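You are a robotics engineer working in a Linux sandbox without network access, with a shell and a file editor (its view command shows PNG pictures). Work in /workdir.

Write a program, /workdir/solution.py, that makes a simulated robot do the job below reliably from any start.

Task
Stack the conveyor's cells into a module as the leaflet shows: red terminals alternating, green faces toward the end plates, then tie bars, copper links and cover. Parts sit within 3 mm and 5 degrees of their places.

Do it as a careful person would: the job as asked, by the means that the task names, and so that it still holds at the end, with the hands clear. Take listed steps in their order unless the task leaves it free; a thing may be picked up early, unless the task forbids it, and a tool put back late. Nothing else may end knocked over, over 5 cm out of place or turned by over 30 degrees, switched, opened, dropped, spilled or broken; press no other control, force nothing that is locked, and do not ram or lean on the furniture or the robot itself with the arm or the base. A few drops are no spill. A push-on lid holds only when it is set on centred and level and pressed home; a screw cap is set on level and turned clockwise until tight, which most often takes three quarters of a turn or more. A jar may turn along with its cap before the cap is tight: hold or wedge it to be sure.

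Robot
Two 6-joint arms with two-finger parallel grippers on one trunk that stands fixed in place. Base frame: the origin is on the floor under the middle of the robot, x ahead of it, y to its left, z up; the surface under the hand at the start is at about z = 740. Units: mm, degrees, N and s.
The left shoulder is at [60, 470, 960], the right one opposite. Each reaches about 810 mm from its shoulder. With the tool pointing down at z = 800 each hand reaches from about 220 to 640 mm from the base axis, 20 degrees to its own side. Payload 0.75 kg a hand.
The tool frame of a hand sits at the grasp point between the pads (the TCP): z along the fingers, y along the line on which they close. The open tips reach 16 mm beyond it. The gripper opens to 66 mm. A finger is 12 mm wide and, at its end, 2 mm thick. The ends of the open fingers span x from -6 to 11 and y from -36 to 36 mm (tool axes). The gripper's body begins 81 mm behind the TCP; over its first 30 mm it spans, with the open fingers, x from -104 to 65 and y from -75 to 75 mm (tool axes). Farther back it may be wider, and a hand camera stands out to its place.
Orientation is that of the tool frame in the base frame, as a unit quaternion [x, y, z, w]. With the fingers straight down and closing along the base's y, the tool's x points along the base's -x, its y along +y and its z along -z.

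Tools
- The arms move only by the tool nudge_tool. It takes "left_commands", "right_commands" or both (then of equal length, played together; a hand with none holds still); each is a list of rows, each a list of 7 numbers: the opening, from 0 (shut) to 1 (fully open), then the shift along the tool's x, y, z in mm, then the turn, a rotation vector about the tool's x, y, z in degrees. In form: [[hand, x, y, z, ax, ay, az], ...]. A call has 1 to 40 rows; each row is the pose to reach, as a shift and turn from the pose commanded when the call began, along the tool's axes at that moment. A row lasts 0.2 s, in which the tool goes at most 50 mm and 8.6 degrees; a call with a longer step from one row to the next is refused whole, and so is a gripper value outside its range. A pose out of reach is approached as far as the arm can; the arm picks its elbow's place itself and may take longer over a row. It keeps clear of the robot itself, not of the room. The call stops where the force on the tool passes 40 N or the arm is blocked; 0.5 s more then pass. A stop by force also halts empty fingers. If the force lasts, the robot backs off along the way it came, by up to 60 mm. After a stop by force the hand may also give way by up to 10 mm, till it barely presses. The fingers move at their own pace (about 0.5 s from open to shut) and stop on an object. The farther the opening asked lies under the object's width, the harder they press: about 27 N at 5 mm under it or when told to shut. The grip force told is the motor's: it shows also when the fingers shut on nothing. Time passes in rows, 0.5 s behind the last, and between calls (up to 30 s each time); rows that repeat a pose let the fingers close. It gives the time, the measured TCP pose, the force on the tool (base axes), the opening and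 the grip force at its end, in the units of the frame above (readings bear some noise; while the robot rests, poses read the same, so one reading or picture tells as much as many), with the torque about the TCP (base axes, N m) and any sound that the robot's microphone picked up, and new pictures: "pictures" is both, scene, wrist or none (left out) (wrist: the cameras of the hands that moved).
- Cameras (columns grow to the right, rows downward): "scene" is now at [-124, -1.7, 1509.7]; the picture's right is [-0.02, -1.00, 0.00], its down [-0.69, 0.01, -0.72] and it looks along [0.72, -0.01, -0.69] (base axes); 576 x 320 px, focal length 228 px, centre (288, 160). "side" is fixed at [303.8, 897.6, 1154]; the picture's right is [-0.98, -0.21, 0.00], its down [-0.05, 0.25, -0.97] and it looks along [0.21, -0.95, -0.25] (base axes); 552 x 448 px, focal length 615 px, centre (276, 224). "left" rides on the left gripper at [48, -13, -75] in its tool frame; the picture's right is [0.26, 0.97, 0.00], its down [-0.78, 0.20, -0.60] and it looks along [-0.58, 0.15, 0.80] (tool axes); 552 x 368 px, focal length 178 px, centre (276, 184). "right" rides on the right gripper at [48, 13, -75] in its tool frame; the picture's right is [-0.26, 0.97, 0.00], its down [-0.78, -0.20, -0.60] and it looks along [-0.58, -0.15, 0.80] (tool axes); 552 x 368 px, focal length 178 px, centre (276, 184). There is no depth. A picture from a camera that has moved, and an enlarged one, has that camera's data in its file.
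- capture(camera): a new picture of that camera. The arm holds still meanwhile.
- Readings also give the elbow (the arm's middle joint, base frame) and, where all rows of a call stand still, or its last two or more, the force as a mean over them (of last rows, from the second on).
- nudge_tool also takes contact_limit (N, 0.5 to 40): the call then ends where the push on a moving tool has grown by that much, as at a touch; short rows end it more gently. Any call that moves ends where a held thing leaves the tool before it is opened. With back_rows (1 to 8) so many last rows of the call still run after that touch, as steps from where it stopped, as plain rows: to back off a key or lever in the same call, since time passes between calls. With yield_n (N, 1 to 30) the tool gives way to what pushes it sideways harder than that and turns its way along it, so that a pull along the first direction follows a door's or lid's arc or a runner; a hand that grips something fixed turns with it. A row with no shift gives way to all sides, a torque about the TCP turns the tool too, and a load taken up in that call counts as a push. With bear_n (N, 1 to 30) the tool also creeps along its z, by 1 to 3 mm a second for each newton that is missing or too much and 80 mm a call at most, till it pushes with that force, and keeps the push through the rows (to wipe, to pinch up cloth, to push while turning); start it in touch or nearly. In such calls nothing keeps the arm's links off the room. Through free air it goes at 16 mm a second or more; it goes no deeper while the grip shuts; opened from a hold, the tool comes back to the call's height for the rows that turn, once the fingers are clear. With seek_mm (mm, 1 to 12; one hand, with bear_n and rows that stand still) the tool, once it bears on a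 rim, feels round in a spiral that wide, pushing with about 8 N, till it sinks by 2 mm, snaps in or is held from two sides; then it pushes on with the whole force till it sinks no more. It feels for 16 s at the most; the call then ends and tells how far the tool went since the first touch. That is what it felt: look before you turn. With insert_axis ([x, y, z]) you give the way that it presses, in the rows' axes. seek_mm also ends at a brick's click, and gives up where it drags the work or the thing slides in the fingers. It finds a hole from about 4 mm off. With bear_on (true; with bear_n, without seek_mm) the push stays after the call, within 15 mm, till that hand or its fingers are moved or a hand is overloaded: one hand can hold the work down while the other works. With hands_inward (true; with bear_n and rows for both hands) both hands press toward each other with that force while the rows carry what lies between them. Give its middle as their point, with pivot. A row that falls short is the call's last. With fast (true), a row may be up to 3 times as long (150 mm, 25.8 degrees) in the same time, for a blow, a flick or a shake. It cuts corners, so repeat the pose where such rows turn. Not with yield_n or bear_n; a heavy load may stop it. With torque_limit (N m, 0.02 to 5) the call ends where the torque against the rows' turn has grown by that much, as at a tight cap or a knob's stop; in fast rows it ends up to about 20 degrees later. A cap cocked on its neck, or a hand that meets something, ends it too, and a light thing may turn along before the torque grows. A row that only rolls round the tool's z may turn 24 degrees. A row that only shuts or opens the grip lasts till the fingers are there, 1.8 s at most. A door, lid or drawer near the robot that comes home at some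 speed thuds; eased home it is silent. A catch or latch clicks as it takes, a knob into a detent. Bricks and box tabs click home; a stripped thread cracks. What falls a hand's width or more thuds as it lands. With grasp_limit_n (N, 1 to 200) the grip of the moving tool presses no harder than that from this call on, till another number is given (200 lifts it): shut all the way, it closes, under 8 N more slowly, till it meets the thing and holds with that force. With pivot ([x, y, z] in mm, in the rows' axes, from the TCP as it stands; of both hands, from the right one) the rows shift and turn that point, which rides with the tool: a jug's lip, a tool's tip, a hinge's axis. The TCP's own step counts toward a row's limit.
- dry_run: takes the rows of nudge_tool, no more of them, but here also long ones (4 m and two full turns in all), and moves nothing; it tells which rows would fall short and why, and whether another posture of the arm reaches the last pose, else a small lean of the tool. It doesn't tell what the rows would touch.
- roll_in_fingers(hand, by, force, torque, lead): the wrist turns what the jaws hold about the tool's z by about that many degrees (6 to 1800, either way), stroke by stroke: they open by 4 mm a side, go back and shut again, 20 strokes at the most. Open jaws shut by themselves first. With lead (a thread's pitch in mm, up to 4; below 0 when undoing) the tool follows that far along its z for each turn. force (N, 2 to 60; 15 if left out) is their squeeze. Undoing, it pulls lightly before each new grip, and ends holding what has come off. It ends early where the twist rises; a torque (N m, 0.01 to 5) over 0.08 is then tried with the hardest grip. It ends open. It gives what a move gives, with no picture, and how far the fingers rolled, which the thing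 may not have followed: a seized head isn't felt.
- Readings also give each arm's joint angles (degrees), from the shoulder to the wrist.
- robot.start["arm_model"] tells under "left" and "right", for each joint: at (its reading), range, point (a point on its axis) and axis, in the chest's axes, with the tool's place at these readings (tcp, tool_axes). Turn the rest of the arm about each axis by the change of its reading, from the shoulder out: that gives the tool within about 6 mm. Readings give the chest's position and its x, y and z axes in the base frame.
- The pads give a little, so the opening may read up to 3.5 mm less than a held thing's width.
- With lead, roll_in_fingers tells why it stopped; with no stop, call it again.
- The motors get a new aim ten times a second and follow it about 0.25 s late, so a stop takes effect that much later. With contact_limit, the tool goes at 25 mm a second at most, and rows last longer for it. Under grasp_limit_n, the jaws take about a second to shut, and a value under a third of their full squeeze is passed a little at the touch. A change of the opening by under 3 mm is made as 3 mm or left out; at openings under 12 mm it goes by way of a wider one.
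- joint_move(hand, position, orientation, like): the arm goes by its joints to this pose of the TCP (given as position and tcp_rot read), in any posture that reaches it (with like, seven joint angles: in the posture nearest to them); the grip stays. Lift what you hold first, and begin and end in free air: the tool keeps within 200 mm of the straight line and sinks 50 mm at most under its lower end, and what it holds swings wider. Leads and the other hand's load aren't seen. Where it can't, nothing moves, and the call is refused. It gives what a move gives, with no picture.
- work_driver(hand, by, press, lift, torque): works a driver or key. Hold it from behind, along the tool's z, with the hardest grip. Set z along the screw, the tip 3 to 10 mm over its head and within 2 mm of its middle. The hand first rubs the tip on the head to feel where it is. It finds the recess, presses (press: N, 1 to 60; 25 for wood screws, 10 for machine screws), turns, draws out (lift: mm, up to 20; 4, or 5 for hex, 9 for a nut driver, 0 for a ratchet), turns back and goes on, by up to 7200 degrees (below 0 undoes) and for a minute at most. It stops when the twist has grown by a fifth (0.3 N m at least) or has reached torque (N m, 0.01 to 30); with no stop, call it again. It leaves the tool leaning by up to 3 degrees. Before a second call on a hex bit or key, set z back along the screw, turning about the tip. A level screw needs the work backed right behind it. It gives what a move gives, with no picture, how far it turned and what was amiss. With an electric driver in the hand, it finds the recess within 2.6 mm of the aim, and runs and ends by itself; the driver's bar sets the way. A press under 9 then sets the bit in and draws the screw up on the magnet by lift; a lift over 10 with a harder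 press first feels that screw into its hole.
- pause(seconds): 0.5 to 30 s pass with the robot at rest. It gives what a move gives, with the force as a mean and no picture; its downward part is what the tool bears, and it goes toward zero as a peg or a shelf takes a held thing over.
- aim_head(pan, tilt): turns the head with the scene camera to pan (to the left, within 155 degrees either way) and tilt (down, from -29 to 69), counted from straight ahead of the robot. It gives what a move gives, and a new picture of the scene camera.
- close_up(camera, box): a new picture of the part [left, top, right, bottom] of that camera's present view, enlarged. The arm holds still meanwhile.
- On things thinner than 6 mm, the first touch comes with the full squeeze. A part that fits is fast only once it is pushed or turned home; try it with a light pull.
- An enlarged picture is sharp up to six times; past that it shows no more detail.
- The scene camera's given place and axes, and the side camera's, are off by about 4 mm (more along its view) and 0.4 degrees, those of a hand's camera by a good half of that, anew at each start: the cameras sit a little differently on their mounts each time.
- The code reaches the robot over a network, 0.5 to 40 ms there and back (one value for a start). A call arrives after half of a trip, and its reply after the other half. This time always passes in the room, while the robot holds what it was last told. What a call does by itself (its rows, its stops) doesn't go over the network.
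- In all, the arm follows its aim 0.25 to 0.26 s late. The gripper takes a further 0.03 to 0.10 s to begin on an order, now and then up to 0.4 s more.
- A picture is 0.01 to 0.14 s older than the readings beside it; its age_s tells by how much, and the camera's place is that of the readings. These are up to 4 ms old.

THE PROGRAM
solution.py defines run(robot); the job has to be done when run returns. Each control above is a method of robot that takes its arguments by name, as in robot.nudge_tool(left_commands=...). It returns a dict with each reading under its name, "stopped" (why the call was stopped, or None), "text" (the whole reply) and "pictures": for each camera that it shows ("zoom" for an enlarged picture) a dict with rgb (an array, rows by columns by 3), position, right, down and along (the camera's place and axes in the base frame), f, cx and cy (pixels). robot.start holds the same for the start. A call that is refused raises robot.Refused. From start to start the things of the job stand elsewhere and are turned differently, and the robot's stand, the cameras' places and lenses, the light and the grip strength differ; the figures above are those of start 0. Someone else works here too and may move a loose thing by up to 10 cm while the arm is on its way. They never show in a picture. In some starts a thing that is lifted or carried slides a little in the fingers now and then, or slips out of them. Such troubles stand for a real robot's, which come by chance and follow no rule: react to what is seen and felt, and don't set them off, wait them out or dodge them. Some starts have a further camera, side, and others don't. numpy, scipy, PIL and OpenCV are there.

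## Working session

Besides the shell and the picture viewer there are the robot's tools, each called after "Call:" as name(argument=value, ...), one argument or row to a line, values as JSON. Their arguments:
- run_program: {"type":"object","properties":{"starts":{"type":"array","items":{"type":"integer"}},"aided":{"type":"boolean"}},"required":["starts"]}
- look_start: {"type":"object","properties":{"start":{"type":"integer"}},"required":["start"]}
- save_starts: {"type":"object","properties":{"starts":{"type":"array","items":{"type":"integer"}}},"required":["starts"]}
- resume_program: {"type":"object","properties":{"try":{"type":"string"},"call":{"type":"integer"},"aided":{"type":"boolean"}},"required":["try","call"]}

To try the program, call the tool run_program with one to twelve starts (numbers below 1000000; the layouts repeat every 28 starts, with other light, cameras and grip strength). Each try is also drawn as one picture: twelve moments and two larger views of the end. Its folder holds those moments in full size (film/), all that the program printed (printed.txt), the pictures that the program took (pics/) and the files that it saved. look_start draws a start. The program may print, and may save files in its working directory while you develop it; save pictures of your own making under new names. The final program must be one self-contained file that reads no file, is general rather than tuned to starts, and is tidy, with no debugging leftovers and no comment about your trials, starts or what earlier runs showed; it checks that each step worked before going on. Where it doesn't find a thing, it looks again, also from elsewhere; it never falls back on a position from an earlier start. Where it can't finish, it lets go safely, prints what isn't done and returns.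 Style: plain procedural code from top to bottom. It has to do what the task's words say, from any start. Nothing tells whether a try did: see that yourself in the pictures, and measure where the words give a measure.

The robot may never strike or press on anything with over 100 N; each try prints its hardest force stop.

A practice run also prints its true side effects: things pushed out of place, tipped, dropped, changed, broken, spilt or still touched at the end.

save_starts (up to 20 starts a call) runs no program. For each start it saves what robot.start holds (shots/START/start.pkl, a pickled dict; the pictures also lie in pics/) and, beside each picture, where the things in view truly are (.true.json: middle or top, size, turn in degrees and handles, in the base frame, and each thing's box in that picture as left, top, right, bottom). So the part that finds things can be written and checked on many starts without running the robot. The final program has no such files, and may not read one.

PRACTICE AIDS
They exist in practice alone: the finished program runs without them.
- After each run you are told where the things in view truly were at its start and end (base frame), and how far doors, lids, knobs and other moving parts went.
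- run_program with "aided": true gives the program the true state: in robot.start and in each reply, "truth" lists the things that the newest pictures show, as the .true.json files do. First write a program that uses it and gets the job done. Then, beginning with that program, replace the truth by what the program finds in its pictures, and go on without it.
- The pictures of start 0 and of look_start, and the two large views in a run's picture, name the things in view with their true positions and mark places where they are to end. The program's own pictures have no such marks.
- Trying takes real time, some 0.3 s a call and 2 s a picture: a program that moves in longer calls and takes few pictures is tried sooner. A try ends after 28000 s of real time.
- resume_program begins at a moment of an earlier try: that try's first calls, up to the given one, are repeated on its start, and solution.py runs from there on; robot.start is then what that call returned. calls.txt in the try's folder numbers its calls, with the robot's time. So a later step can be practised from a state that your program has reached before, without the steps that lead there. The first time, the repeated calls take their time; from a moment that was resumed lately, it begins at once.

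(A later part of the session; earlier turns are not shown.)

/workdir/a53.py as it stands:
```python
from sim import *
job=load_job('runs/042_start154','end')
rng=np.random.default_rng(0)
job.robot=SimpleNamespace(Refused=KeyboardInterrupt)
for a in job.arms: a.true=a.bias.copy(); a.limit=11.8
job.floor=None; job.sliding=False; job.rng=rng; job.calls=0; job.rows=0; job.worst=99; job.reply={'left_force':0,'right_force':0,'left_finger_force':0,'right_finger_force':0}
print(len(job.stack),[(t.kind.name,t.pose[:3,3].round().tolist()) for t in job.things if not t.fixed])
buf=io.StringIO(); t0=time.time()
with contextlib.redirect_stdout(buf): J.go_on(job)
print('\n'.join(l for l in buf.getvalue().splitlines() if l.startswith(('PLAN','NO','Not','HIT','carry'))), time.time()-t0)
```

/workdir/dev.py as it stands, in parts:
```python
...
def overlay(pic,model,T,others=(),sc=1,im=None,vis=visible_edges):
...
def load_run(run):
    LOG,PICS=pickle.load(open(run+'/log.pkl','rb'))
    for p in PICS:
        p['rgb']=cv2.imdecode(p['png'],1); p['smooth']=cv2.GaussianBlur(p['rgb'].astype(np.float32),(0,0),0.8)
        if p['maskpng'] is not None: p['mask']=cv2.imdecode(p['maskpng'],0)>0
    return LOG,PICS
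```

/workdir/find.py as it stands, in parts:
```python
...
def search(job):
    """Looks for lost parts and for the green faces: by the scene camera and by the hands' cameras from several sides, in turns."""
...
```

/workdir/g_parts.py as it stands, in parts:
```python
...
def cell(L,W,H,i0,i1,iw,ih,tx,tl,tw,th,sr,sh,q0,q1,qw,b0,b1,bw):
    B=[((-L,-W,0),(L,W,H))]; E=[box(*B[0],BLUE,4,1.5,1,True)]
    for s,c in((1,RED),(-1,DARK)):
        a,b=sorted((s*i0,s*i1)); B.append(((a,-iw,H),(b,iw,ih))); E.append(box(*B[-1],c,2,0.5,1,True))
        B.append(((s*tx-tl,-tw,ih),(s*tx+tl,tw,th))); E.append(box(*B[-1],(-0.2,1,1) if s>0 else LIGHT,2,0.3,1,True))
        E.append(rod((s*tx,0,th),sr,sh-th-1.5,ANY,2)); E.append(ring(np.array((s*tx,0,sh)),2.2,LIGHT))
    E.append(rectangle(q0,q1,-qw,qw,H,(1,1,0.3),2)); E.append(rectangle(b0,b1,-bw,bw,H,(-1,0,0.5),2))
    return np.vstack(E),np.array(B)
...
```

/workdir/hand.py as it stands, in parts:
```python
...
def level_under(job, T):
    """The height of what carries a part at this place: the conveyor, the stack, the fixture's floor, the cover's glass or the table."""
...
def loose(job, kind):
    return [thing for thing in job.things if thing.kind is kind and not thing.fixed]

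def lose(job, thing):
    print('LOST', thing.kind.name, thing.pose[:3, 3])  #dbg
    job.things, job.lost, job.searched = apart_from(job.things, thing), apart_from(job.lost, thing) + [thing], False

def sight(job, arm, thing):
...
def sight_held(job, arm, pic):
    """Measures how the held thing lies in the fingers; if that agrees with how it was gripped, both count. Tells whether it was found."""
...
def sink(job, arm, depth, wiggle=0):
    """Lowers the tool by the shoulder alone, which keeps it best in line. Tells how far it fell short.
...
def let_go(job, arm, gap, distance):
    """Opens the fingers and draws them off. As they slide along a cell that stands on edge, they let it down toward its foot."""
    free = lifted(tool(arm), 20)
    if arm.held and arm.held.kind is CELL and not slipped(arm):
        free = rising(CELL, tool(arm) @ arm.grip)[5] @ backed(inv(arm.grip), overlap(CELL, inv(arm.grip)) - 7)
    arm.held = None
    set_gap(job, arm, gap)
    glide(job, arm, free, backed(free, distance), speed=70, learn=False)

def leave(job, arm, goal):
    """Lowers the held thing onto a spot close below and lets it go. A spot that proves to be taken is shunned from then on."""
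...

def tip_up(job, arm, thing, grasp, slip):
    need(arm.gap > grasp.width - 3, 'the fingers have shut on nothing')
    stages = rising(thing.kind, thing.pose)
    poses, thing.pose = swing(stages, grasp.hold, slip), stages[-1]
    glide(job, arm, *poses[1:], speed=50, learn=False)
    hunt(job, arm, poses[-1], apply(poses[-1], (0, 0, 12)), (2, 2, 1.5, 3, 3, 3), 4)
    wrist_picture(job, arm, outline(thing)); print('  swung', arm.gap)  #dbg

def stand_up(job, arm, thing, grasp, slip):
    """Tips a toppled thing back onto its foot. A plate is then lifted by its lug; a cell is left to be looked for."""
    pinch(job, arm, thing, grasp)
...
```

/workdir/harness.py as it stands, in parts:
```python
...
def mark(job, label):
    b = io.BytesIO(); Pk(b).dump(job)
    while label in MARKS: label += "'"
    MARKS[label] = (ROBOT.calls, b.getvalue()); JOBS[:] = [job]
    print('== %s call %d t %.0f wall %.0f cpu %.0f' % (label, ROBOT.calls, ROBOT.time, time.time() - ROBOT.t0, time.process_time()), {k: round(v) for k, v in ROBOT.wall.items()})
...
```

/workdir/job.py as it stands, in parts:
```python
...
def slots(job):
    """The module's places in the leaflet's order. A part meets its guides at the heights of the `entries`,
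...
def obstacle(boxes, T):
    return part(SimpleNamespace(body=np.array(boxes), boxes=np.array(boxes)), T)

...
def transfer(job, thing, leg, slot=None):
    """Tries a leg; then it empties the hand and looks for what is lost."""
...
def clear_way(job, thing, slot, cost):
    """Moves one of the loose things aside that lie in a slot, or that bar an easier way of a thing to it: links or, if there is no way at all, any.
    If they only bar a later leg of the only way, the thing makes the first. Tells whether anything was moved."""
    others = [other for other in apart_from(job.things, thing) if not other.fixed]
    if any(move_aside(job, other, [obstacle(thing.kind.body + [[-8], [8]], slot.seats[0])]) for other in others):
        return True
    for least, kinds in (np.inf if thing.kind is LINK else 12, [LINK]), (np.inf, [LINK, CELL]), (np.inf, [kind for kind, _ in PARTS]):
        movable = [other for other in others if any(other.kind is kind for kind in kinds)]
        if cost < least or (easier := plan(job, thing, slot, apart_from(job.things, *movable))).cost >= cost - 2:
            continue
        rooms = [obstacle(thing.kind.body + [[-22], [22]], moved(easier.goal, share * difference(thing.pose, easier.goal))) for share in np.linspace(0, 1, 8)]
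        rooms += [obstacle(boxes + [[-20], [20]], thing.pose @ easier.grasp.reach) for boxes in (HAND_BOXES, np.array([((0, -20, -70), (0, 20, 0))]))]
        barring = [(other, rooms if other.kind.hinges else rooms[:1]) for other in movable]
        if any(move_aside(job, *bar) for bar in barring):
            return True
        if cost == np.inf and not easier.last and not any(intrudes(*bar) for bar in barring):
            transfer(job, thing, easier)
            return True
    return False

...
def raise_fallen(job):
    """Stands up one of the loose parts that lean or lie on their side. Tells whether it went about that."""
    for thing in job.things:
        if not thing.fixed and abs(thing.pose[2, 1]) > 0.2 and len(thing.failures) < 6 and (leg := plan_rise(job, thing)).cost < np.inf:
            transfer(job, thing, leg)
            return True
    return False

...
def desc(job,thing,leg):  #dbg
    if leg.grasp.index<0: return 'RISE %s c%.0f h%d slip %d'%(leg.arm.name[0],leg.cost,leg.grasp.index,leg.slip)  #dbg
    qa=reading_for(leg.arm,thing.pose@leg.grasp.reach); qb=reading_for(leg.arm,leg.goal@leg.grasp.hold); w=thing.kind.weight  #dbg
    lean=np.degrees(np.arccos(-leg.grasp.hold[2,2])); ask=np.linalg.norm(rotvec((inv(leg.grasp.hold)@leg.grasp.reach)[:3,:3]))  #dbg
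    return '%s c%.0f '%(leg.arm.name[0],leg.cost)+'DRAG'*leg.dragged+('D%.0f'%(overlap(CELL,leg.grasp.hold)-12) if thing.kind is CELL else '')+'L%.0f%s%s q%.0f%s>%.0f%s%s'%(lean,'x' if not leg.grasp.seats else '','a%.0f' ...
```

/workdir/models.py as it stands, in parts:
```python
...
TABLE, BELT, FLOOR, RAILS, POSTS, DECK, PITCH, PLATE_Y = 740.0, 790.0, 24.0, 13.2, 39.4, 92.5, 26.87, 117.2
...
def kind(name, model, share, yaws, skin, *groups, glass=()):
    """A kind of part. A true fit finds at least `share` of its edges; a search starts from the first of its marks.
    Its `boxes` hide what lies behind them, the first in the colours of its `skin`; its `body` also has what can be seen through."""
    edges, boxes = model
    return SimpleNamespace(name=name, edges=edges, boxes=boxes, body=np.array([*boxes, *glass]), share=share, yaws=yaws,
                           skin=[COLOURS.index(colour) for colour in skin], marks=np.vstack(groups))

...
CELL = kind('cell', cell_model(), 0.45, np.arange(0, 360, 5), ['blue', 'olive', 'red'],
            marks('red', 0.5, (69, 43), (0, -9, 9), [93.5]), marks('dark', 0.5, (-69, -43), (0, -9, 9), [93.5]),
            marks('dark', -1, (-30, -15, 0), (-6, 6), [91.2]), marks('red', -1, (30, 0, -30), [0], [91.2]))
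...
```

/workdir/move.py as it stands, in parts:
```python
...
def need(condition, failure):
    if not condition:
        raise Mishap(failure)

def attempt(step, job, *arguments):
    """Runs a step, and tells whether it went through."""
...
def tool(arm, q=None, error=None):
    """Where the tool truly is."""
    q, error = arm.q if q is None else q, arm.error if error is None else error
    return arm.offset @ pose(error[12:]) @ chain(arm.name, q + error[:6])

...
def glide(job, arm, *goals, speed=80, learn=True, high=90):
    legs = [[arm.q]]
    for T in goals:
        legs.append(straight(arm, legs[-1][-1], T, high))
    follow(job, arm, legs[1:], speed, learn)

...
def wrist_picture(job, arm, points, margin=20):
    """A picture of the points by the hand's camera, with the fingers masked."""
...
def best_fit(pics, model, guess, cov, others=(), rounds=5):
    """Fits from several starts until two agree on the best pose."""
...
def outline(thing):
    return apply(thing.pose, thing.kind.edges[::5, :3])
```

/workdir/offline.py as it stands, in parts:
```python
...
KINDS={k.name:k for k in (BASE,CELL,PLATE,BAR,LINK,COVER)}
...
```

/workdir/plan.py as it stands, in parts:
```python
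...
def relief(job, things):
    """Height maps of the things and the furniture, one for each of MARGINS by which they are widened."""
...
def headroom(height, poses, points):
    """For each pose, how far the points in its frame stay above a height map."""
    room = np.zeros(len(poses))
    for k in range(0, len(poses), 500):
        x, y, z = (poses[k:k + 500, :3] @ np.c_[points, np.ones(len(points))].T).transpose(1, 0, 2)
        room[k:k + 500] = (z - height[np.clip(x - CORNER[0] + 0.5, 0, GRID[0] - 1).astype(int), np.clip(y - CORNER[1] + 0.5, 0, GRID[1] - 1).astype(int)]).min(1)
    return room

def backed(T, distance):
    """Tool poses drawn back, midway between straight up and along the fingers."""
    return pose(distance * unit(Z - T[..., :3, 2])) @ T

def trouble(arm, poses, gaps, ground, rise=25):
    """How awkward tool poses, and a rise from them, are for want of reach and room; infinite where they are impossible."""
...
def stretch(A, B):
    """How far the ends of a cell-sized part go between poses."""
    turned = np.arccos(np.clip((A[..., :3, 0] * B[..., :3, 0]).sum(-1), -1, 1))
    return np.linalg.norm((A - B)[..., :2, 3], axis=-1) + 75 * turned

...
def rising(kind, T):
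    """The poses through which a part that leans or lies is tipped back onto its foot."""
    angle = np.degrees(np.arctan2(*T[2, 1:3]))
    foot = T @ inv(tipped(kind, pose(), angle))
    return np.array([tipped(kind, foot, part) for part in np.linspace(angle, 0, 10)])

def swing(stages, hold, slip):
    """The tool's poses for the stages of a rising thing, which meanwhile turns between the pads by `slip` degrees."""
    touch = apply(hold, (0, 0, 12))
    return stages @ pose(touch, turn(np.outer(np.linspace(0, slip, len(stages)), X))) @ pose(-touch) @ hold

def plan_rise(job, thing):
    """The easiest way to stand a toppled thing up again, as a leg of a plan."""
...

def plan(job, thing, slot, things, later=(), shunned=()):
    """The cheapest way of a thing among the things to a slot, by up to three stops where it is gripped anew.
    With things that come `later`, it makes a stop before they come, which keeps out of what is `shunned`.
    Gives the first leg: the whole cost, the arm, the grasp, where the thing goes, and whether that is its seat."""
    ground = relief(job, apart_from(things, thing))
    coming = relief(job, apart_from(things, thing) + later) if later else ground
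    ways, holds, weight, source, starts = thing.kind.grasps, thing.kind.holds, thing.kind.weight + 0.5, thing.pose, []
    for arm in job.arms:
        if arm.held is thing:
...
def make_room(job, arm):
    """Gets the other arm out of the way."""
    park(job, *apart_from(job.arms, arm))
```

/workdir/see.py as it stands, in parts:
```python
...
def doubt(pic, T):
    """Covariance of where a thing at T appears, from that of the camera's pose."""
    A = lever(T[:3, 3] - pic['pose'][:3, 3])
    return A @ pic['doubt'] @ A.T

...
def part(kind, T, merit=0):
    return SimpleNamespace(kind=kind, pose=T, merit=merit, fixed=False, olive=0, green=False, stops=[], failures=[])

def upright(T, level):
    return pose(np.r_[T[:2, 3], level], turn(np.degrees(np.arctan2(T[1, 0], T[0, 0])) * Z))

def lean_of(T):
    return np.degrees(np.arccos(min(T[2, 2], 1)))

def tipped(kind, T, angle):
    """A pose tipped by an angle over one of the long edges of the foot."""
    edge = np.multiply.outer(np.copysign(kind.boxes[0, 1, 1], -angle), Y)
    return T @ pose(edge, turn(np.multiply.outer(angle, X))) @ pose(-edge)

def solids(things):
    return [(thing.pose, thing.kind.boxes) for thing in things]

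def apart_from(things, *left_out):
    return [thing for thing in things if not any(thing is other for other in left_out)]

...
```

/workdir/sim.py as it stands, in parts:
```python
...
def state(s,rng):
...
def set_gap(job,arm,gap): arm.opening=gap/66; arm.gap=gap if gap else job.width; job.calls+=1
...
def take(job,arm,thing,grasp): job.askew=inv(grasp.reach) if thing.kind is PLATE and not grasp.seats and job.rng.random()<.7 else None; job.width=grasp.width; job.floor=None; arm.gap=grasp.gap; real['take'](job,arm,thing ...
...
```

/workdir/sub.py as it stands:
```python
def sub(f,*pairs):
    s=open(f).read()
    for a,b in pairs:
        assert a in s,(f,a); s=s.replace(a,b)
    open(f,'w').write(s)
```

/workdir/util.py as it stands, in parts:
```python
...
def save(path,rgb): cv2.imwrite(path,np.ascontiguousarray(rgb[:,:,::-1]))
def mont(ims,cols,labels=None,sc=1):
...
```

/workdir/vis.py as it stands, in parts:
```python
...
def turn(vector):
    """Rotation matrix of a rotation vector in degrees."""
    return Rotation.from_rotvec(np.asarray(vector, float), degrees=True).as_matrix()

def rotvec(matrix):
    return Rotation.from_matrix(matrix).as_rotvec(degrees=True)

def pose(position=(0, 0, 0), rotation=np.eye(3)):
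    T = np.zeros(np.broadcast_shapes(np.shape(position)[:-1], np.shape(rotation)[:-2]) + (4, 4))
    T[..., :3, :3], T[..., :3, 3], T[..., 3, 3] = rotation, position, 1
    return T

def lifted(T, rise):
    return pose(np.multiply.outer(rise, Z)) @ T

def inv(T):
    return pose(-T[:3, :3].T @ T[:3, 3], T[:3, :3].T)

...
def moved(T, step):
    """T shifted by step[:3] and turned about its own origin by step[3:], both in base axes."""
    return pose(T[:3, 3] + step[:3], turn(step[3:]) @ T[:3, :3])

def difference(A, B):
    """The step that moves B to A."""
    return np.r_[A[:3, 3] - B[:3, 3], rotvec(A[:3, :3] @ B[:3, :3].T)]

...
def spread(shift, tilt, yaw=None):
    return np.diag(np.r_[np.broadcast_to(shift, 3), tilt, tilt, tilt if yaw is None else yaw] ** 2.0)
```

```bash
cd /workdir && cat > tmp/e.py <<'EOF'
from sub import sub
sub('job.py',
('''        rooms += [obstacle(boxes + [[-20], [20]], thing.pose @ easier.grasp.reach)''','''        ends = [rooms[0], rooms[-1]][:1 + (cost == np.inf)]
        rooms += [obstacle(boxes + [[-20], [20]], thing.pose @ easier.grasp.reach)'''),
('''rooms if other.kind.hinges else rooms[:1]''','''rooms if other.kind.hinges else ends'''))
EOF
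PYTHONPATH=. python3 tmp/e.py; python3 a53.py; grep -n "PLAN\|LOST\|FOUND\|swung\|gap \|trace\|slipped" runs/042_start167/out.txt | head -60; cat a52.py
```

```text
11 [('cover', [592.0, -551.0, 740.0]), ('copper link', [336.0, -505.0, 740.0]), ('copper link', [295.0, -407.0, 740.0]), ('copper link', [286.0, -322.0, 740.0]), ('copper link', [287.0, -249.0, 740.0]), ('copper link', [350.0, -674.0, 740.0]), ('copper link', [305.0, -615.0, 740.0]), ('copper link', [341.0, -736.0, 740.0]), ('tie bar', [518.0, -492.0, 740.0])]
PLAN r c9 L8 q49>55(161,-391,0) cover [ 591.63 -550.68  740.  ]
PLAN r c5 L0 q38>27 tie bar [ 517.8  -491.53  739.8 ]
PLAN r c8 L8 q24>48 copper link [ 287.16 -249.1   740.  ]
PLAN r c11 L8a10 q15>40 copper link [ 285.55 -321.66  740.  ]
PLAN r c6 L15 q17>32 copper link [ 294.99 -406.68  740.  ]
PLAN r c6 L8 q19>30 copper link [ 335.65 -504.81  740.  ]
PLAN r c6 L8 q21>26 copper link [ 304.73 -614.54  740.  ]
PLAN r c6 L8 q28>26 copper link [ 350.46 -674.21  740.  ]
PLAN r c6 L8 q32>15 copper link [ 340.82 -735.96  740.  ]
PLAN r c4 L8 q54>26 cover [ 608.82 -584.07  740.  ] 4.278113842010498
50:PLAN r c27 DRAGL52x q58H>43H(161,-18,0) end plate [670.74 -70.25 740.  ]
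55:  gap 21.7 32.9 [ 0.12 -0.64  0.24 -0.85  0.2   0.36]
64:PLAN r c18 L37x q46H>49H(103,-528,0) end plate [ 664.84 -203.97  740.  ]
69:  gap 21.7 33.1 [-0.18 -0.66 -0.09 -0.32 -0.06  0.09]
79:PLAN r c19 DRAGL30x q53H>44H(161,-78,0) end plate [ 709.86 -282.18  740.  ]
84:  gap 21.7 32.7 [ 0.38 -0.24  1.16 -0.3   0.12 -0.01]
93:PLAN r c13 L45x q39>22(41,-49,24) end plate [ 665.36 -264.61  740.  ]
98:  gap 21.7 32.9 [ 0.58  0.02  1.21  0.17  0.08 -0.09]
108:PLAN r c5 L8 q44>33 end plate [ 542.89 -236.26  764.  ]
113:  gap 7.7 33.0 [ 0.09  0.99  0.18 -0.19  0.28  0.06]
148:PLAN r c12 L8 q35>28(-98,-379,0) copper link [ 349.48 -124.26  740.  ]
153:  gap 18.9 33.2 [-0.56  0.44  0.95  0.15 -0.25 -0.15]
160:PLAN l c14 D48L15 q26>63H(-139,101,0) cell [382.83 119.68 790.  ]
166:  gap 26.3 32.7 [ 0.33 -0.54 -0.35  0.15  0.31 -0.23]
173:PLAN l c16 D39L23 q23>55H(-139,101,0) cell [380.48 121.34 789.72]
178:  gap 26.3 32.9 [-0.35  0.41  0.53  0.13  0.01 -0.59]
194:PLAN r c8 D49L8 q35>49Ht21/62 cell [364.5  -84.18 740.  ]
200:  gap 26.3 33.3 [ 0.14  0.03 -0.89 -0.43 -0.37 -0.04]
236:PLAN l c15 D39L23 q12>55H(-139,101,0) cell [383.2  285.66 790.  ]
242:  gap 26.3 33.0 [ 0.39  0.41  0.53 -0.15  0.16  0.03]
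250:carry: the part has slipped out of the fingers
252:LOST cell [398.25 131.6  840.54]
254:  trace 0.3 [0.77 0.  ] [455. 120. 790.] [0.   0.01] [398. 132. 790.] [0. 0.] [0.14] [0.]
255:  trace 0.3 [0.63 0.24] [437. 157. 790.] [ 0. -0.] [428. 154. 790.] [0. 0.] [0.27] [0.54]
256:  trace 5 [0.62 0.23] [409. 116. 788.] [-0.07  0.31] [398. 132. 790.] [0. 0.] [0.14] [0.]
257:  trace 5 [0.78 0.4 ] [396. 151. 807.] [-0.03  0.28] [398. 132. 841.] [-0.02 -0.03] [0.06] [-0.36]
258:  trace 5 [0.83 0.41] [403. 157. 797.] [0.01 0.3 ] [428. 154. 798.] [0. 0.] [0.27] [0.83]
259:  trace 5 [0.83 0.41] [403. 156. 797.] [0.01 0.3 ] [426. 150. 801.] [-0.04  0.  ] [0.27] [0.75]
260:  trace 5 [0.8  0.41] [400. 154. 801.] [-0.01  0.29] [400. 152. 804.] [-0.06 -0.14] [0.42] [0.]
261:  trace 5 [0.8  0.41] [400. 154. 802.] [-0.01  0.29] [385. 156. 806.] [0.02 0.5 ] [0.49] [1.]
262:  trace 5 [0.44 0.42] [447. 162. 819.] [-0.14  0.99] [437. 155. 815.] [ 0.06 -0.98] [0.46] [0.]
263:  trace 5 [0.64 0.34] [360. 149. 854.] [0.07 1.  ] [354. 143. 854.] [-0.01  0.91] [0.45] [-0.]
264:FOUND cell [402.74 156.39 797.41] 18 [  4.49  24.79 -43.13   2.33  19.5    4.13]
265:PLAN RISE l c8 h-13 slip 0 cell [402.74 156.39 797.41]
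272:  gap 6.5 [-0.42 -0.3  -0.42 -0.16 -0.11  0.02]
274:  swung 6.5
275:LOST cell [397.62 154.4  795.07]
278:  trace 0.3 [0.82 0.  ] [456. 120. 790.] [-0.   -0.02] [398. 154. 790.] [0. 0.] [-0.36] [0.]
279:  trace 0.3 [0.82 0.  ] [456. 120. 790.] [-0.   -0.02] [453. 118. 790.] [0. 0.] [-0.] [1.]
280:  trace 5 [ 0.38 -0.19] [373. 150. 788.] [0.02 0.21] [398. 154. 790.] [0. 0.] [-0.36] [0.]
281:  trace 5 [ 0.16 -0.34] [407. 151. 796.] [-0.02 -0.07] [398. 154. 795.] [-0.01 -0.  ] [-0.32] [0.]
282:  trace 5 [0.74 0.  ] [459. 120. 789.] [ 0.   -0.03] [453. 118. 798.] [0. 0.] [0.] [0.74]
283:  trace 5 [ 0.27 -0.03] [418. 156. 872.] [0.78 0.08] [439. 148. 870.] [0.77 0.  ] [0.] [0.5]
284:  trace 5 [0.28 0.  ] [352. 142. 813.] [0.3  0.54] [367. 153. 814.] [-0.18 -0.59] [0.] [0.34]
285:  trace 5 [ 0.6  -0.01] [410. 110. 853.] [ 0.04 -0.8 ] [413. 106. 860.] [-0.04  0.63] [0.02] [0.75]
286:  trace 5 [ 0.45 -0.13] [432. 143. 878.] [0.03 0.99] [451. 150. 898.] [ 0.31 -0.94] [0.02] [0.38]
287:  trace 5 [ 0.42 -0.07] [391. 117. 875.] [0.03 0.91] [398. 129. 872.] [0.13 0.9 ] [0.05] [0.]
289:  trace 0.3 [ 0.66 -0.05] [362. 138. 790.] [-0. -0.] [398. 154. 790.] [0. 0.] [-0.18] [0.]
290:  trace 0.3 [ 0.38 -0.03] [344. 197. 790.] [0. 0.] [342. 206. 790.] [0. 0.] [0.] [0.22]
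291:  trace 5 [ 0.57 -0.02] [370. 144. 789.] [-0.09  0.09] [398. 154. 790.] [0. 0.] [-0.18] [0.]
292:  trace 5 [0.42 0.  ] [382. 160. 785.] [-0.07  0.22] [398. 154. 795.] [-0.01 -0.  ] [-0.19] [0.]
293:  trace 5 [ 0.3  -0.03] [337. 203. 796.] [-0.05  0.04] [342. 206. 798.] [0. 0.] [0.] [0.33]
294:  trace 5 [ 0.27 -0.02] [346. 209. 800.] [0.13 0.02] [349. 212. 800.] [0.1 0. ] [0.] [0.33]
295:  trace 5 [ 0.23 -0.  ] [358. 163. 805.] [ 0.13 -0.28] [363. 163. 803.] [ 0.06 -0.29] [0.] [0.44]
296:  trace 5 [ 0.33 -0.02] [268. 209. 744.] [0.02 0.3 ] [276. 224. 742.] [-0.01  0.14] [0.] [0.38]
297:  trace 5 [ 0.48 -0.  ] [476. 219. 907.] [0.23 0.82] [469. 216. 908.] [-0.34 -0.91] [-0.03] [0.4]
298:  trace 5 [0.59 0.  ] [412. 159. 866.] [-0.03  0.99] [420. 156. 863.] [-0.21  0.98] [0.] [0.]
300:  trace 0.3 [ 0.58 -0.05] [362. 156. 790.] [-0.  0.] [398. 154. 790.] [0. 0.] [-0.18] [0.]
301:  trace 0.3 [0.36 0.  ] [384. 227. 790.] [0. 0.] [398. 238. 790.] [0. 0.] [0.] [0.07]
302:  trace 5 [ 0.57 -0.19] [370. 142. 792.] [ 0.04 -0.22] [398. 154. 790.] [0. 0.] [-0.18] [0.]
from offline import *
run='runs/042_start167'
LOG,P=load_run(run)
ps=[p for p in P if p['tag']=='left' and p['call']>560]
print([(p['call'],p['pose'][:3,3].round().tolist()) for p in ps][:40])
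ims=[]
xs=np.arange(320,660,0.5); ys=np.arange(60,260,0.5)
for p in ps:
    if not (250<p['pose'][0,3]<620 and 0<p['pose'][1,3]<330): continue
    pts=np.stack([*np.meshgrid(xs,ys),np.full((len(ys),len(xs)),798.)],-1)
    uv=project(p,pts.reshape(-1,3)).reshape(len(ys),len(xs),2).astype(np.float32)
    im=cv2.remap(p['rgb'],uv[...,0],uv[...,1],cv2.INTER_LINEAR)
    for x in (383,455,527,599): im[:30,int((x-320)*2)]=(255,0,0)
    ims.append((im,'%d %s'%(p['call'],p['pose'][:3,3].round().tolist())))
save('tmp/m.png',mont([i[0] for i in ims[:6]],2,[i[1] for i in ims[:6]],1))
```

```bash
cd /workdir && sed -n 110,244p vis.py; grep -n "def tipped" -A8 see.py vis.py; sed -n 262,277p runs/042_start167/out.txt; cat > a55.py <<'EOF'
from offline import *
run='runs/042_start167'
LOG,P=load_run(run)
print([(p['tag'][0],p['call']) for p in P if 235<p['call']<275])
EOF
python3 a55.py
```

```text
def hole(centre, radius, depth, colour, count=16, weight=1.0):
    """The outline of what is seen through an upright hole: parts of its upper and lower rims."""
    rows = []
    for z, up in ((0, Z), (-depth, -Z)):
        rim = ring(np.array(centre, float) + z * Z, radius, colour, count, weight)
        rim[:, 6:9] *= -1
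        rim[:, 9:12], rim[:, 12:15] = up, rim[:, 6:9]
        rows.append(rim)
    return np.vstack(rows)

def rod(base, radius, height, colour, spacing, axis=Z, across=X, weight=1.0, sides=12):
    """The flanks of a round rod."""
    rows, step = [], 2 * np.pi / sides
    radial = lambda a: np.cos(a) * across + np.sin(a) * np.cross(axis, across)
    for a in np.arange(sides) * step:
        start = np.array(base, float) + radius * radial(a)
        rows.append(line(start, start + height * axis, radial(a), radial(a - step / 2), radial(a + step / 2), colour, spacing, weight))
    return np.vstack(rows)

def placed(edges, T):
    out = edges.copy()
    out[:, :15] = (edges[:, :15].reshape(-1, 3) @ T[:3, :3].T).reshape(-1, 15)
    out[:, :3] += T[:3, 3]
    return out

def hidden(eye, points, solids):
    """Which points lie behind one of the solids, each a pose with an array of boxes."""
    blocked = np.zeros(len(points), bool)
    for T, boxes in solids:
        start = apply(inv(T), eye)
        way = apply(inv(T), points) - start
        way[np.abs(way) < 1e-9] = 1e-9
        t = (np.asarray(boxes, float)[None] - start) / way[:, None, None]
        enter, leave = t.min(2).max(2), t.max(2).min(2)
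        blocked |= ((enter < leave) & (enter < 1) & (leave > 0)).any(1)
    return blocked

def visible_edges(pic, edges, T, solids):
    """Picks the edge samples in view; gives their rows, pixels, outward normals and sensitivity to a step of T."""
    e, eye = placed(edges, T), pic['pose'][:3, 3]
    view = unit(eye - e[:, :3])
    face1, face2 = (view * e[:, 9:12]).sum(1), (view * e[:, 12:15]).sum(1)
    flat = (e[:, 9:12] * e[:, 12:15]).sum(1) > 0.999
    keep = np.where(flat, face1 > 0.2, (face1 * face2 < 0) & (np.maximum(face1, face2) > 0.08)) & (np.abs((view * e[:, 3:6]).sum(1)) < 0.96)
    uv, size = project(pic, e[:, :3]), np.array(pic['rgb'].shape[1::-1])
    keep &= (uv > 3).all(1) & (uv < size - 4).all(1) & (-view @ pic['pose'][:3, 2] > 0.1)
    index = np.flatnonzero(keep)
    if 'mask' in pic:
        index = index[~pic['mask'][uv[index, 1].astype(int), uv[index, 0].astype(int)]]
    index = index[~hidden(eye, e[index, :3] + 0.9 * e[index, 6:9] + 0.6 * view[index], solids)]
    e, uv = e[index], uv[index]
    along = unit(project(pic, e[:, :3] + 0.1 * e[:, 3:6]) - uv)
    normal = along[:, ::-1] * [1, -1]
    normal *= np.sign((normal * (project(pic, e[:, :3] + 0.1 * e[:, 6:9]) - uv)).sum(1))[:, None]
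    local = apply(inv(pic['pose']), e[:, :3])
    slope = np.c_[normal, -(normal * local[:, :2]).sum(1) / local[:, 2]] * (pic['f'] / local[:, 2:]) @ pic['pose'][:3, :3].T
    return index, uv, normal, np.c_[slope, np.cross(e[:, :3] - T[:3, 3], slope) * np.pi / 180]

def edge_strength(pic, uv, normal, colour, reach):
    """How well the colour step of each sample shows at each pixel of its normal, from 0 to 1."""
    offsets = np.arange(-reach - 1, reach + 2)[None, :, None]
    def profile(side):
        at = (uv[:, None] + offsets * normal[:, None] + side * (normal[:, ::-1] * [1, -1])[:, None]).astype(np.float32)
        return cv2.remap(pic['smooth'], at[..., 0], at[..., 1], cv2.INTER_LINEAR, borderMode=cv2.BORDER_REPLICATE)
    left, right = profile(-1), profile(1)
    both = left + right
    step, cross = (both[:, :-2] - both[:, 2:]) / 4, (left - right)[:, 1:-1] / 2
    signed = colour.any(1)[:, None]
    value = np.where(signed, np.einsum('nsc,nc->ns', step, colour), np.linalg.norm(step, axis=2))
    value = np.maximum(value - 0.4 * np.where(signed, np.abs(np.einsum('nsc,nc->ns', cross, colour)), np.linalg.norm(cross, axis=2)), 0)
    return value / (value + 6)

def find_edges(pics, edges, T, solids, reach):
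    found = []
    for pic in pics:
        index, uv, normal, J = visible_edges(pic, edges, T, solids)
        if len(index):
            found.append((J, edges[index, 18], edge_strength(pic, uv, normal, edges[index, 15:18], reach)))
    return [np.concatenate(column) for column in zip(*found)] if found else None

def peaks(strength):
    """Strength at the local maxima, 0 elsewhere, and their places to a fraction of a pixel."""
    a, b, c = strength[:, :-2], strength[:, 1:-1], strength[:, 2:]
    top = (b > a) & (b >= c) & (b > 0.2)
    place = np.arange(b.shape[1]) - b.shape[1] // 2 + np.where(top, 0.5 * (a - c) / np.minimum(a - 2 * b + c, -1e-6), 0)
    return np.where(top, b, 0), place

def settle(J, weight, height, place, step, pull, precision, widths):
    """Robust least squares of a step against the nearest strong edges. Gives step, score and information."""
    rows = np.arange(len(J))
    for width in widths:
        miss = place - (J @ step)[:, None]
        merit = height ** 2 * np.exp(-0.5 * (miss / width) ** 2)
        best = merit.argmax(1)
        w = weight * merit[rows, best] / max(width, 1.0) ** 2
        information = (J.T * w) @ J
        step = np.linalg.solve(information + precision, (J.T * w) @ place[rows, best] + precision @ pull)
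    near = np.exp(-0.5 * (miss[rows, best] / 1.5) ** 2)
    return step, (weight * height[rows, best] * near).sum(), information, (weight * near * (height[rows, best] > 0)).sum() / (weight.sum() + 5)

def fit(pics, model, guess, spread, others=()):
    """Fits a model's pose to the edges in the pictures, near a guess with the covariance `spread`.
    Gives the pose, the share of its edges that were found (less where few are in view), and the information that the pictures held."""
    edges, boxes = model.edges, model.boxes
    precision, T = np.linalg.inv(spread), guess
    root = np.linalg.cholesky(spread)
    draws = np.random.default_rng(0).normal(size=(1500, 6)) @ root.T
    for scale in (1.0, 0.3, 0, 0):
        solids = [(T, boxes), *others]
        found = find_edges(pics, edges, T, solids, 6)
        if found is None:
            return guess, 0.0, np.zeros((6, 6))
        J, weight, strength = found
        pull, starts, blur = difference(guess, T), [np.zeros(6)], 1.5
        sway = scale * np.median(np.linalg.norm(J @ root, axis=1))
        if sway > 1.2:
            reach = int(min(3.5 * sway + 6, 120))
            J, weight, strength = find_edges(pics, edges, T, solids, reach)
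            blur = max(1.5, sway / 4)
            some = np.arange(0, len(J), len(J) // 400 + 1)
            wide = cv2.dilate(strength[some], np.ones((1, 2 * int(blur / 2) + 1)))
            wide = cv2.GaussianBlur(wide, (0, 1), blur)
            at = np.clip(np.rint(J[some] @ (scale * draws.T)).astype(int) + reach, 0, 2 * reach)
            score = weight[some] @ np.take_along_axis(wide, at, 1)
            starts += list(scale * draws[np.argsort(-score)[:6]])
        height, place = peaks(strength)
        widths = np.r_[np.geomspace(1.5 * blur, 1.2, 6), 1.0, 1.0]
        results = [settle(J, weight, height, place, s, pull, precision, widths) for s in starts]
        step, _, information, share = max(results, key=lambda r: r[1] - 0.5 * (r[0] - pull) @ precision @ (r[0] - pull))
        T = moved(T, step)
    return T, share, information

def spread(shift, tilt, yaw=None):
    return np.diag(np.r_[np.broadcast_to(shift, 3), tilt, tilt, tilt if yaw is None else yaw] ** 2.0)
see.py:70:def tipped(kind, T, angle):
see.py-71-    """A pose tipped by an angle over one of the long edges of the foot."""
see.py-72-    edge = np.multiply.outer(np.copysign(kind.boxes[0, 1, 1], -angle), Y)
see.py-73-    return T @ pose(edge, turn(np.multiply.outer(angle, X))) @ pose(-edge)
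see.py-74-
see.py-75-def solids(things):
see.py-76-    return [(thing.pose, thing.kind.boxes) for thing in things]
see.py-77-
see.py-78-def apart_from(things, *left_out):
  trace 5 [0.44 0.42] [447. 162. 819.] [-0.14  0.99] [437. 155. 815.] [ 0.06 -0.98] [0.46] [0.]
  trace 5 [0.64 0.34] [360. 149. 854.] [0.07 1.  ] [354. 143. 854.] [-0.01  0.91] [0.45] [-0.]
FOUND cell [402.74 156.39 797.41] 18 [  4.49  24.79 -43.13   2.33  19.5    4.13]
PLAN RISE l c8 h-13 slip 0 cell [402.74 156.39 797.41]
  travel left 58.0 [[-12.0, 99.0, 93.0], [-12.0, 99.0, 93.0], [-7.0, 124.0, 38.0], [-7.0, 124.0, 38.0]] 
  sight 0.79 [-3.07 -2.6   2.69 -1.02  1.81 -0.99]
  travel left 45.0 [[-6.0, 124.0, 38.0], [-6.0, 124.0, 38.0], [41.0, 47.0, 96.0], [41.0, 47.0, 96.0]] 
  sight 0.92 [-1.34  0.65 -0.78 -0.1  -0.72  0.51]
  hunt 1 [-0.86  1.55 -0.8   0.27  0.34  0.04]
  hunt 1 [ 0.45  0.04  0.41  0.04  0.11 -0.02]
  gap 6.5 [-0.42 -0.3  -0.42 -0.16 -0.11  0.02]
  hunt 4 [ 0.19  0.59 -2.06 -0.66  0.01 -0.07]
  swung 6.5
LOST cell [397.62 154.4  795.07]
   >> 260 nudge_tool heard: thud
  travel left 63.0 [[23.0, 78.0, 71.0], [23.0, 78.0, 71.0], [-11.0, 98.0, 93.0], [-11.0, 98.0, 93.0]] 
[('s', 241), ('s', 242), ('s', 243), ('s', 244), ('l', 246), ('l', 248), ('l', 258), ('s', 262), ('s', 263), ('s', 264), ('s', 265), ('l', 267), ('l', 269), ('r', 274)]
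```

```bash
cd /workdir && cat > a55.py <<'EOF'
from offline import *
import dev
run='runs/042_start167'
LOG,P=load_run(run)
ims=[]
for c in (248,258):
    p=[p for p in P if p['call']==c][0]
    th=[part(KINDS[n],T) for n,T in p['things']]
    me=min(th,key=lambda t:np.linalg.norm(t.pose[:3,3]-(398,154,795)))
    print(me.pose[:3,3],p['pose'][:3,3])
    for dz in (-4,0,4):
        g=lifted(me.pose,dz)
        T,share,inf=best_fit([p],CELL,g,doubt(p,g)+spread(4,3),solids(apart_from(th,me)))
        print(c,share,T[:3,3],rotvec(T[:3,:3]@me.pose[:3,:3].T),lean_of(T),np.sqrt(np.diag(np.linalg.inv(inf))))
    ims.append(overlay(p,CELL,T,solids(apart_from(th,me)),im=p['rgb'].copy()))
save('tmp/m.png',mont(ims,2,['248','258'],1))
EOF
python3 a55.py
```

```text
[399.66 153.8  800.11] [ 489.85  114.26 1025.36]
248 0.9142901532993262 [397.89 154.44 799.48] [-0.1  -0.43  0.52] 19.027922305168467 [1.41 0.35 0.52 0.21 0.94 0.12]
248 0.9141626043513256 [398.02 154.4  799.45] [-0.13 -0.51  0.53] 18.94599650073282 [1.41 0.35 0.52 0.21 0.94 0.12]
248 0.9140612642711239 [397.86 154.39 799.52] [-0.13 -0.4   0.53] 19.058323817856145 [1.41 0.35 0.52 0.21 0.94 0.12]
[397.62 154.4  795.07] [421.44 113.91 993.98]
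258 0.8926623640656272 [397.22 155.41 796.8 ] [ 0.68  0.24 -0.15] 0.25538607717958206 [0.97 0.46 0.35 0.22 0.6  0.06]
258 0.8930393400339226 [397.26 155.35 796.85] [ 0.65  0.22 -0.15] 0.22909786324373352 [0.97 0.45 0.34 0.22 0.6  0.06]
258 0.8931612781369703 [397.15 155.33 796.86] [ 0.64  0.29 -0.15] 0.29820475317261796 [0.97 0.45 0.34 0.22 0.6  0.06]
```

View /workdir/tmp/m.png

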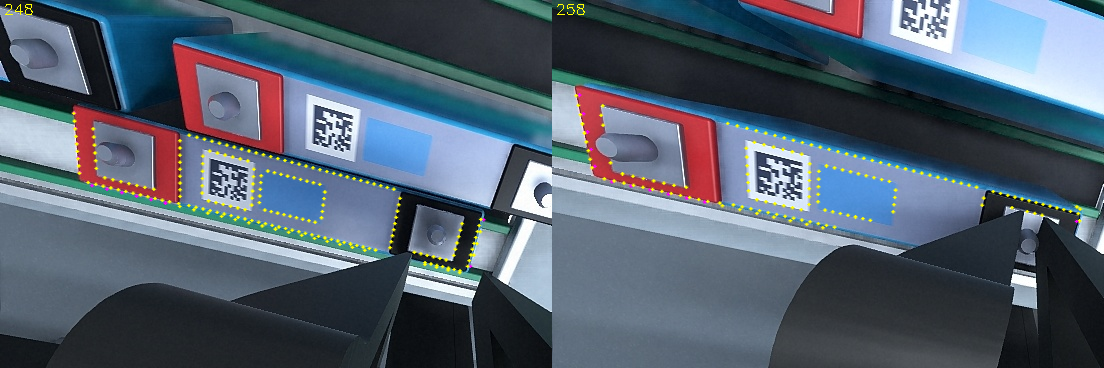

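```bash
cd /workdir && cat > tmp/e.py <<'EOF'
from sub import sub
sub('plan.py',
('''def plan(job, thing, slot, things''','''def athwart(job, arm):
    """Where a cell that is pinched at one end best stands across the conveyor's rails, when it is swung about its other end."""
    T, hold, ground = upright(arm.held.pose, BELT + 8), inv(arm.grip), relief(job, apart_from(job.things, arm.held))
    end, choices = np.sign(hold[0, 3]) * X, []
    for side in (-1, 1):
        stands = T @ pose(-74 * end, turn(np.outer(np.arange(0, 30, 2), side * Z))) @ pose(74 * end)
        free = headroom(ground[1], stands, np.outer(np.arange(0, 75, 10), end) + 13 * side * np.cross(Z, end)) > -8
        free &= trouble(arm, stands @ hold, np.full(len(stands), arm.grasp.gap), ground, 8) < np.inf
        choices += [T, *stands[np.logical_and.accumulate(free)]]
    local, (near, far) = inv(job.base.pose) @ choices, job.conveyor[:, 0] + (48, -48)
    overhang = np.abs(local[:, 0, 3] - local[:, 0, 3].clip(near, far))
    return choices[np.argmax(np.minimum(np.abs(local[:, 0, 0]), 0.36) - overhang / 50 - stretch(np.array(choices), T) / 1000)]

def plan(job, thing, slot, things'''))
sub('hand.py',
('''    wrist_picture(job, arm, outline(thing)); print('  swung', arm.gap)  #dbg
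''','''    print('  swung', arm.gap)  #dbg
    if thing.kind is CELL and level_under(job, thing.pose) == BELT:
        steady(job, arm, thing, grasp)
'''),
('''def tip_up(''','''def steady(job, arm, cell, grasp):
    """Brings a cell that is pinched by a stud to stand upright between two rails of the conveyor or across them, since it topples off a single one."""
    arm.held, arm.grasp = cell, grasp
    arm.grip = arm.gripped = inv(tool(arm)) @ cell.pose
    for _ in range(4):
        sink(job, arm, 9)
        need(sight_held(job, arm, wrist_picture(job, arm, outline(cell))), 'the cell is not seen in the fingers')
        leaning = abs(cell.pose[2, 1]) > 0.1
        goal = rising(CELL, cell.pose)[-1] if leaning else athwart(job, arm)
        print('  steady', cell.pose[:3, 3], cell.pose[2, :2], cell.pose[0, 0], difference(goal, cell.pose), arm.gap)  #dbg
        if not leaning and (cell.pose[2, 3] < BELT + 4 or stretch(goal, cell.pose) < 12):
            break
        glide(job, arm, lifted(tool(arm), 4), *lifted(goal, (4, 0)) @ inv(arm.grip), speed=40, learn=False)

def tip_up('''),
('''    else:
        lose(job, thing)
        let_go(job, arm, grasp.gap, 30)
''','''    else:
        arm.held = None
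        lose(job, thing)
        let_go(job, arm, grasp.gap, 30)
'''))
EOF
PYTHONPATH=. python3 tmp/e.py; grep -n "job.misses.append" hand.py; cat build.py mk; grep -n "^==" runs/042_start167/out.txt | cut -c1-60; sed -n 236,250p runs/042_start167/calls.txt | cut -c1-150
```

```text
27:        job.misses.append(part(thing.kind, thing.pose))
223:    job.misses.append(part(thing.kind, thing.pose))
"""build.py [-final] [-resume runs/NNN_startS label] files...  -> solution.py"""
import sys,re,pickle,base64,zlib
args=sys.argv[1:]; final='-final' in args; args=[a for a in args if a!='-final']; state=''
if '-resume' in args:
    i=args.index('-resume'); run,label=args[i+1:i+3]; del args[i:i+3]
    marks=pickle.load(open(run+'/marks.pkl','rb')); calls,blob=marks[label]
    state='RESUME=(%d,%r)\n'%(calls,base64.b64encode(zlib.compress(blob))); print('resume at call',calls)
out=[]
for f in args:
    lines=[l for l in open(f) if not re.match(r'from (vis|arm|models|body|see|move|plan|task|hand|find|job) import',l)]
    out.append(''.join(l for l in lines if not(final and '#dbg' in l)))
if not final: out.append((state or 'RESUME=None\n')+open('harness.py').read())
open('solution.py','w').write('\n'.join(out))
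#!/bin/sh
python3 build.py "$@" vis.py models.py arm.py see.py move.py plan.py hand.py find.py job.py
4:== start call 0 t 0 wall 0 cpu 2 {}
11:== seen call 9 t 9 wall 31 cpu 8 {'joint_move': 7, 'aim_h
47:== s0 call 42 t 88 wall 125 cpu 17 {'joint_move': 7, 'aim
135:== s1 call 135 t 276 wall 421 cpu 59 {'joint_move': 7, '
147:== p call 135 t 276 wall 422 cpu 61 {'joint_move': 7, 'a
235:== s2 call 224 t 423 wall 613 cpu 76 {'joint_move': 7, '
743:== s3 call 435 t 1009 wall 1433 cpu 267 {'joint_move': 8
822:== s4 call 519 t 1125 wall 1588 cpu 278 {'joint_move': 8
894:== s5 call 593 t 1226 wall 1735 cpu 289 {'joint_move': 8
967:== s6 call 680 t 1342 wall 1901 cpu 300 {'joint_move': 8
1045:== s7 call 765 t 1458 wall 2056 cpu 314 {'joint_move': 
1440:== end call 861 t 1848 wall 2536 cpu 462 {'joint_move':
236 451.8 s nudge_tool
237 454.5 s nudge_tool
238 456.7 s nudge_tool
239 457.4 s joint_move
240 462.4 s nudge_tool
241 462.4 s close_up
242 462.4 s close_up
243 462.4 s close_up
244 462.5 s close_up
245 479.2 s nudge_tool
246 479.2 s close_up
247 486.3 s nudge_tool
248 486.3 s close_up
249 488.8 s nudge_tool
250 490.1 s nudge_tool
```

```bash
cd /workdir && cat > exp_j.py <<'EOF'
def to_spots(job, thing, places):
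    global spots
    real = spots; spots = lambda *a: np.array(places)
    try: return plan(job, thing, job.slots[2], job.things, [job.base])
    finally: spots = real

def topple(job, thing, home, shift, yaw, angle):
    leg = to_spots(job, thing, [home, home @ pose(rotation=turn(180 * Z)), pose(10 * Y) @ home])
    arm = leg.arm
    print('TOPPLE', desc(job, thing, leg), shift, yaw, angle)
    make_room(job, arm)
    take(job, arm, thing, leg.grasp)
    goal = moved(leg.goal, np.r_[shift, 0, 9, 0, 0, yaw])
    glide(job, arm, lifted(goal, 15) @ inv(arm.grip))
    angle *= -np.sign(goal[0, 1])      # positive: toward +x
    glide(job, arm, lifted(tipped(thing.kind, goal, angle), 1) @ inv(arm.grip), learn=False)
    arm.held = None
    set_gap(job, arm, 44)
    glide(job, arm, backed(tool(arm), 60), backed(lifted(tool(arm), 60), 70), learn=False)
    thing.pose = lifted(goal, 20)
    lose(job, thing); search(job)

def recover(job, label, cell):
    mark(job, label)
    for _ in range(4):
        print('STATE', cell.pose[:3, 3].round().tolist(), round(lean_of(cell.pose)), cell.pose[0, 0].round(2), len(job.lost))
        if not raise_fallen(job): break
    return not job.lost and lean_of(cell.pose) < 12

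def go_on(job):
    rng = np.random.default_rng(int(abs(job.base.pose[1, 3]) * 10))
    front = sorted(loose(job, CELL), key=lambda c: c.pose[1, 3])[:4]; front.sort(key=lambda c: c.pose[0, 3])
    A, home = front[1], front[1].pose.copy()
    attempt(topple, job, A, home, rng.uniform(12, 22), rng.uniform(-2, 2), 10)
    if not recover(job, 'lean', A): return
    leg = to_spots(job, front[2], [job.base.pose @ pose((0, y, FLOOR), turn(a * Z)) for a in (0, 180) for y in (60, 100)])
    if leg.cost < np.inf: transfer(job, front[2], leg)
    for k in range(2):
        attempt(topple, job, A, home, rng.uniform(-14, 10), rng.uniform(-4, 4), 24)
        if not recover(job, 'flat%d' % k, A): return
    leg = plan(job, A, job.slots[2], job.things, [job.base])
    if leg.cost < np.inf: transfer(job, A, leg)
    for arm in job.arms: attempt(park, job, arm)
EOF
python3 build.py vis.py models.py arm.py see.py move.py plan.py hand.py find.py job.py exp_j.py && python3 lint.py; cat > a56.py <<'EOF'
from sim import *
job=state('0',np.random.default_rng(0))
front = sorted(loose(job, CELL), key=lambda c: c.pose[1, 3])[:4]; front.sort(key=lambda c: c.pose[0, 3])
for k in range(4):
  for dx in (-17,17):
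    A=front[k]; home=A.pose.copy(); A.pose=pose((dx,0,8))@home@tipped(CELL,pose(),15*np.sign(-dx*home[0,1]))
    leg=plan_rise(job,A)
    if leg.cost<np.inf:
        arm=leg.arm; st=rising(CELL,A.pose); A.pose=st[-1]; arm.held,arm.grasp,arm.grip=A,leg.grasp,inv(swing(st,leg.grasp.hold,leg.slip)[-1])@st[-1]
        t0=time.time(); print(k,dx,round(leg.cost),leg.slip,A.pose[:3,3],difference(athwart(job,arm),A.pose),time.time()-t0); arm.held=None
    A.pose=home
EOF
python3 a56.py
```

```text
undefined ROBOT in persistent_load
undefined ROBOT in mark
undefined ROBOT in keep
undefined ROBOT in run
unused []
unused local persistent_id {'s'}
unused local persistent_load {'s'}
Traceback (most recent call last):
  File "/workdir/a56.py", line 2, in <module>
    job=state('0',np.random.default_rng(0))
  File "/workdir/sim.py", line 12, in state
    run=sorted(r for r in glob.glob('runs/0*_start%s'%s) if 'seen' in pickle.load(open(r+'/marks.pkl','rb')))[-1]
        ~~~~~~^^^^^^^^^^^^^^^^^^^^^^^^^^^^^^^^^^^^^^^^^^^^^^^^^^^^^^^^^^^^^^^^^^^^^^^^^^^^^^^^^^^^^^^^^^^^^^^
  File "/workdir/sim.py", line 12, in <genexpr>
    run=sorted(r for r in glob.glob('runs/0*_start%s'%s) if 'seen' in pickle.load(open(r+'/marks.pkl','rb')))[-1]
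                                                                                  ~~~~^^^^^^^^^^^^^^^^^^^^^
FileNotFoundError: [Errno 2] No such file or directory: 'runs/015_start0/marks.pkl'
```

```bash
cd /workdir && sed -i "s/state('0'/state('112'/" a56.py && python3 a56.py
```

```text
0 -17 8 0 [307.42 116.02 798.  ] [27.73  5.34  0.    0.   -0.   22.  ] 0.01635575294494629
0 17 8 0 [341.42 116.02 798.  ] [-27.71   5.43   0.     0.     0.   -22.  ] 0.01529836654663086
1 -17 8 0 [379.3  115.77 798.  ] [ 27.67  -5.65   0.    -0.    -0.   -22.  ] 0.0151214599609375
1 17 8 0 [413.3  115.77 798.  ] [-27.77  -5.13   0.    -0.     0.    22.  ] 0.01594400405883789
2 -17 8 0 [450.44 115.52 798.  ] [ 12.84  -1.25   0.    -0.    -0.   -10.  ] 0.017660856246948242
2 17 8 0 [484.44 115.52 798.  ] [-27.77  -5.12   0.    -0.     0.    22.  ] 0.019579410552978516
3 -17 8 0 [522.49 115.57 798.  ] [ 20.39  -2.89   0.    -0.    -0.   -16.  ] 0.019518375396728516
3 17 8 0 [556.49 115.57 798.  ] [-27.73  -5.36   0.    -0.     0.    22.  ] 0.01964855194091797
```

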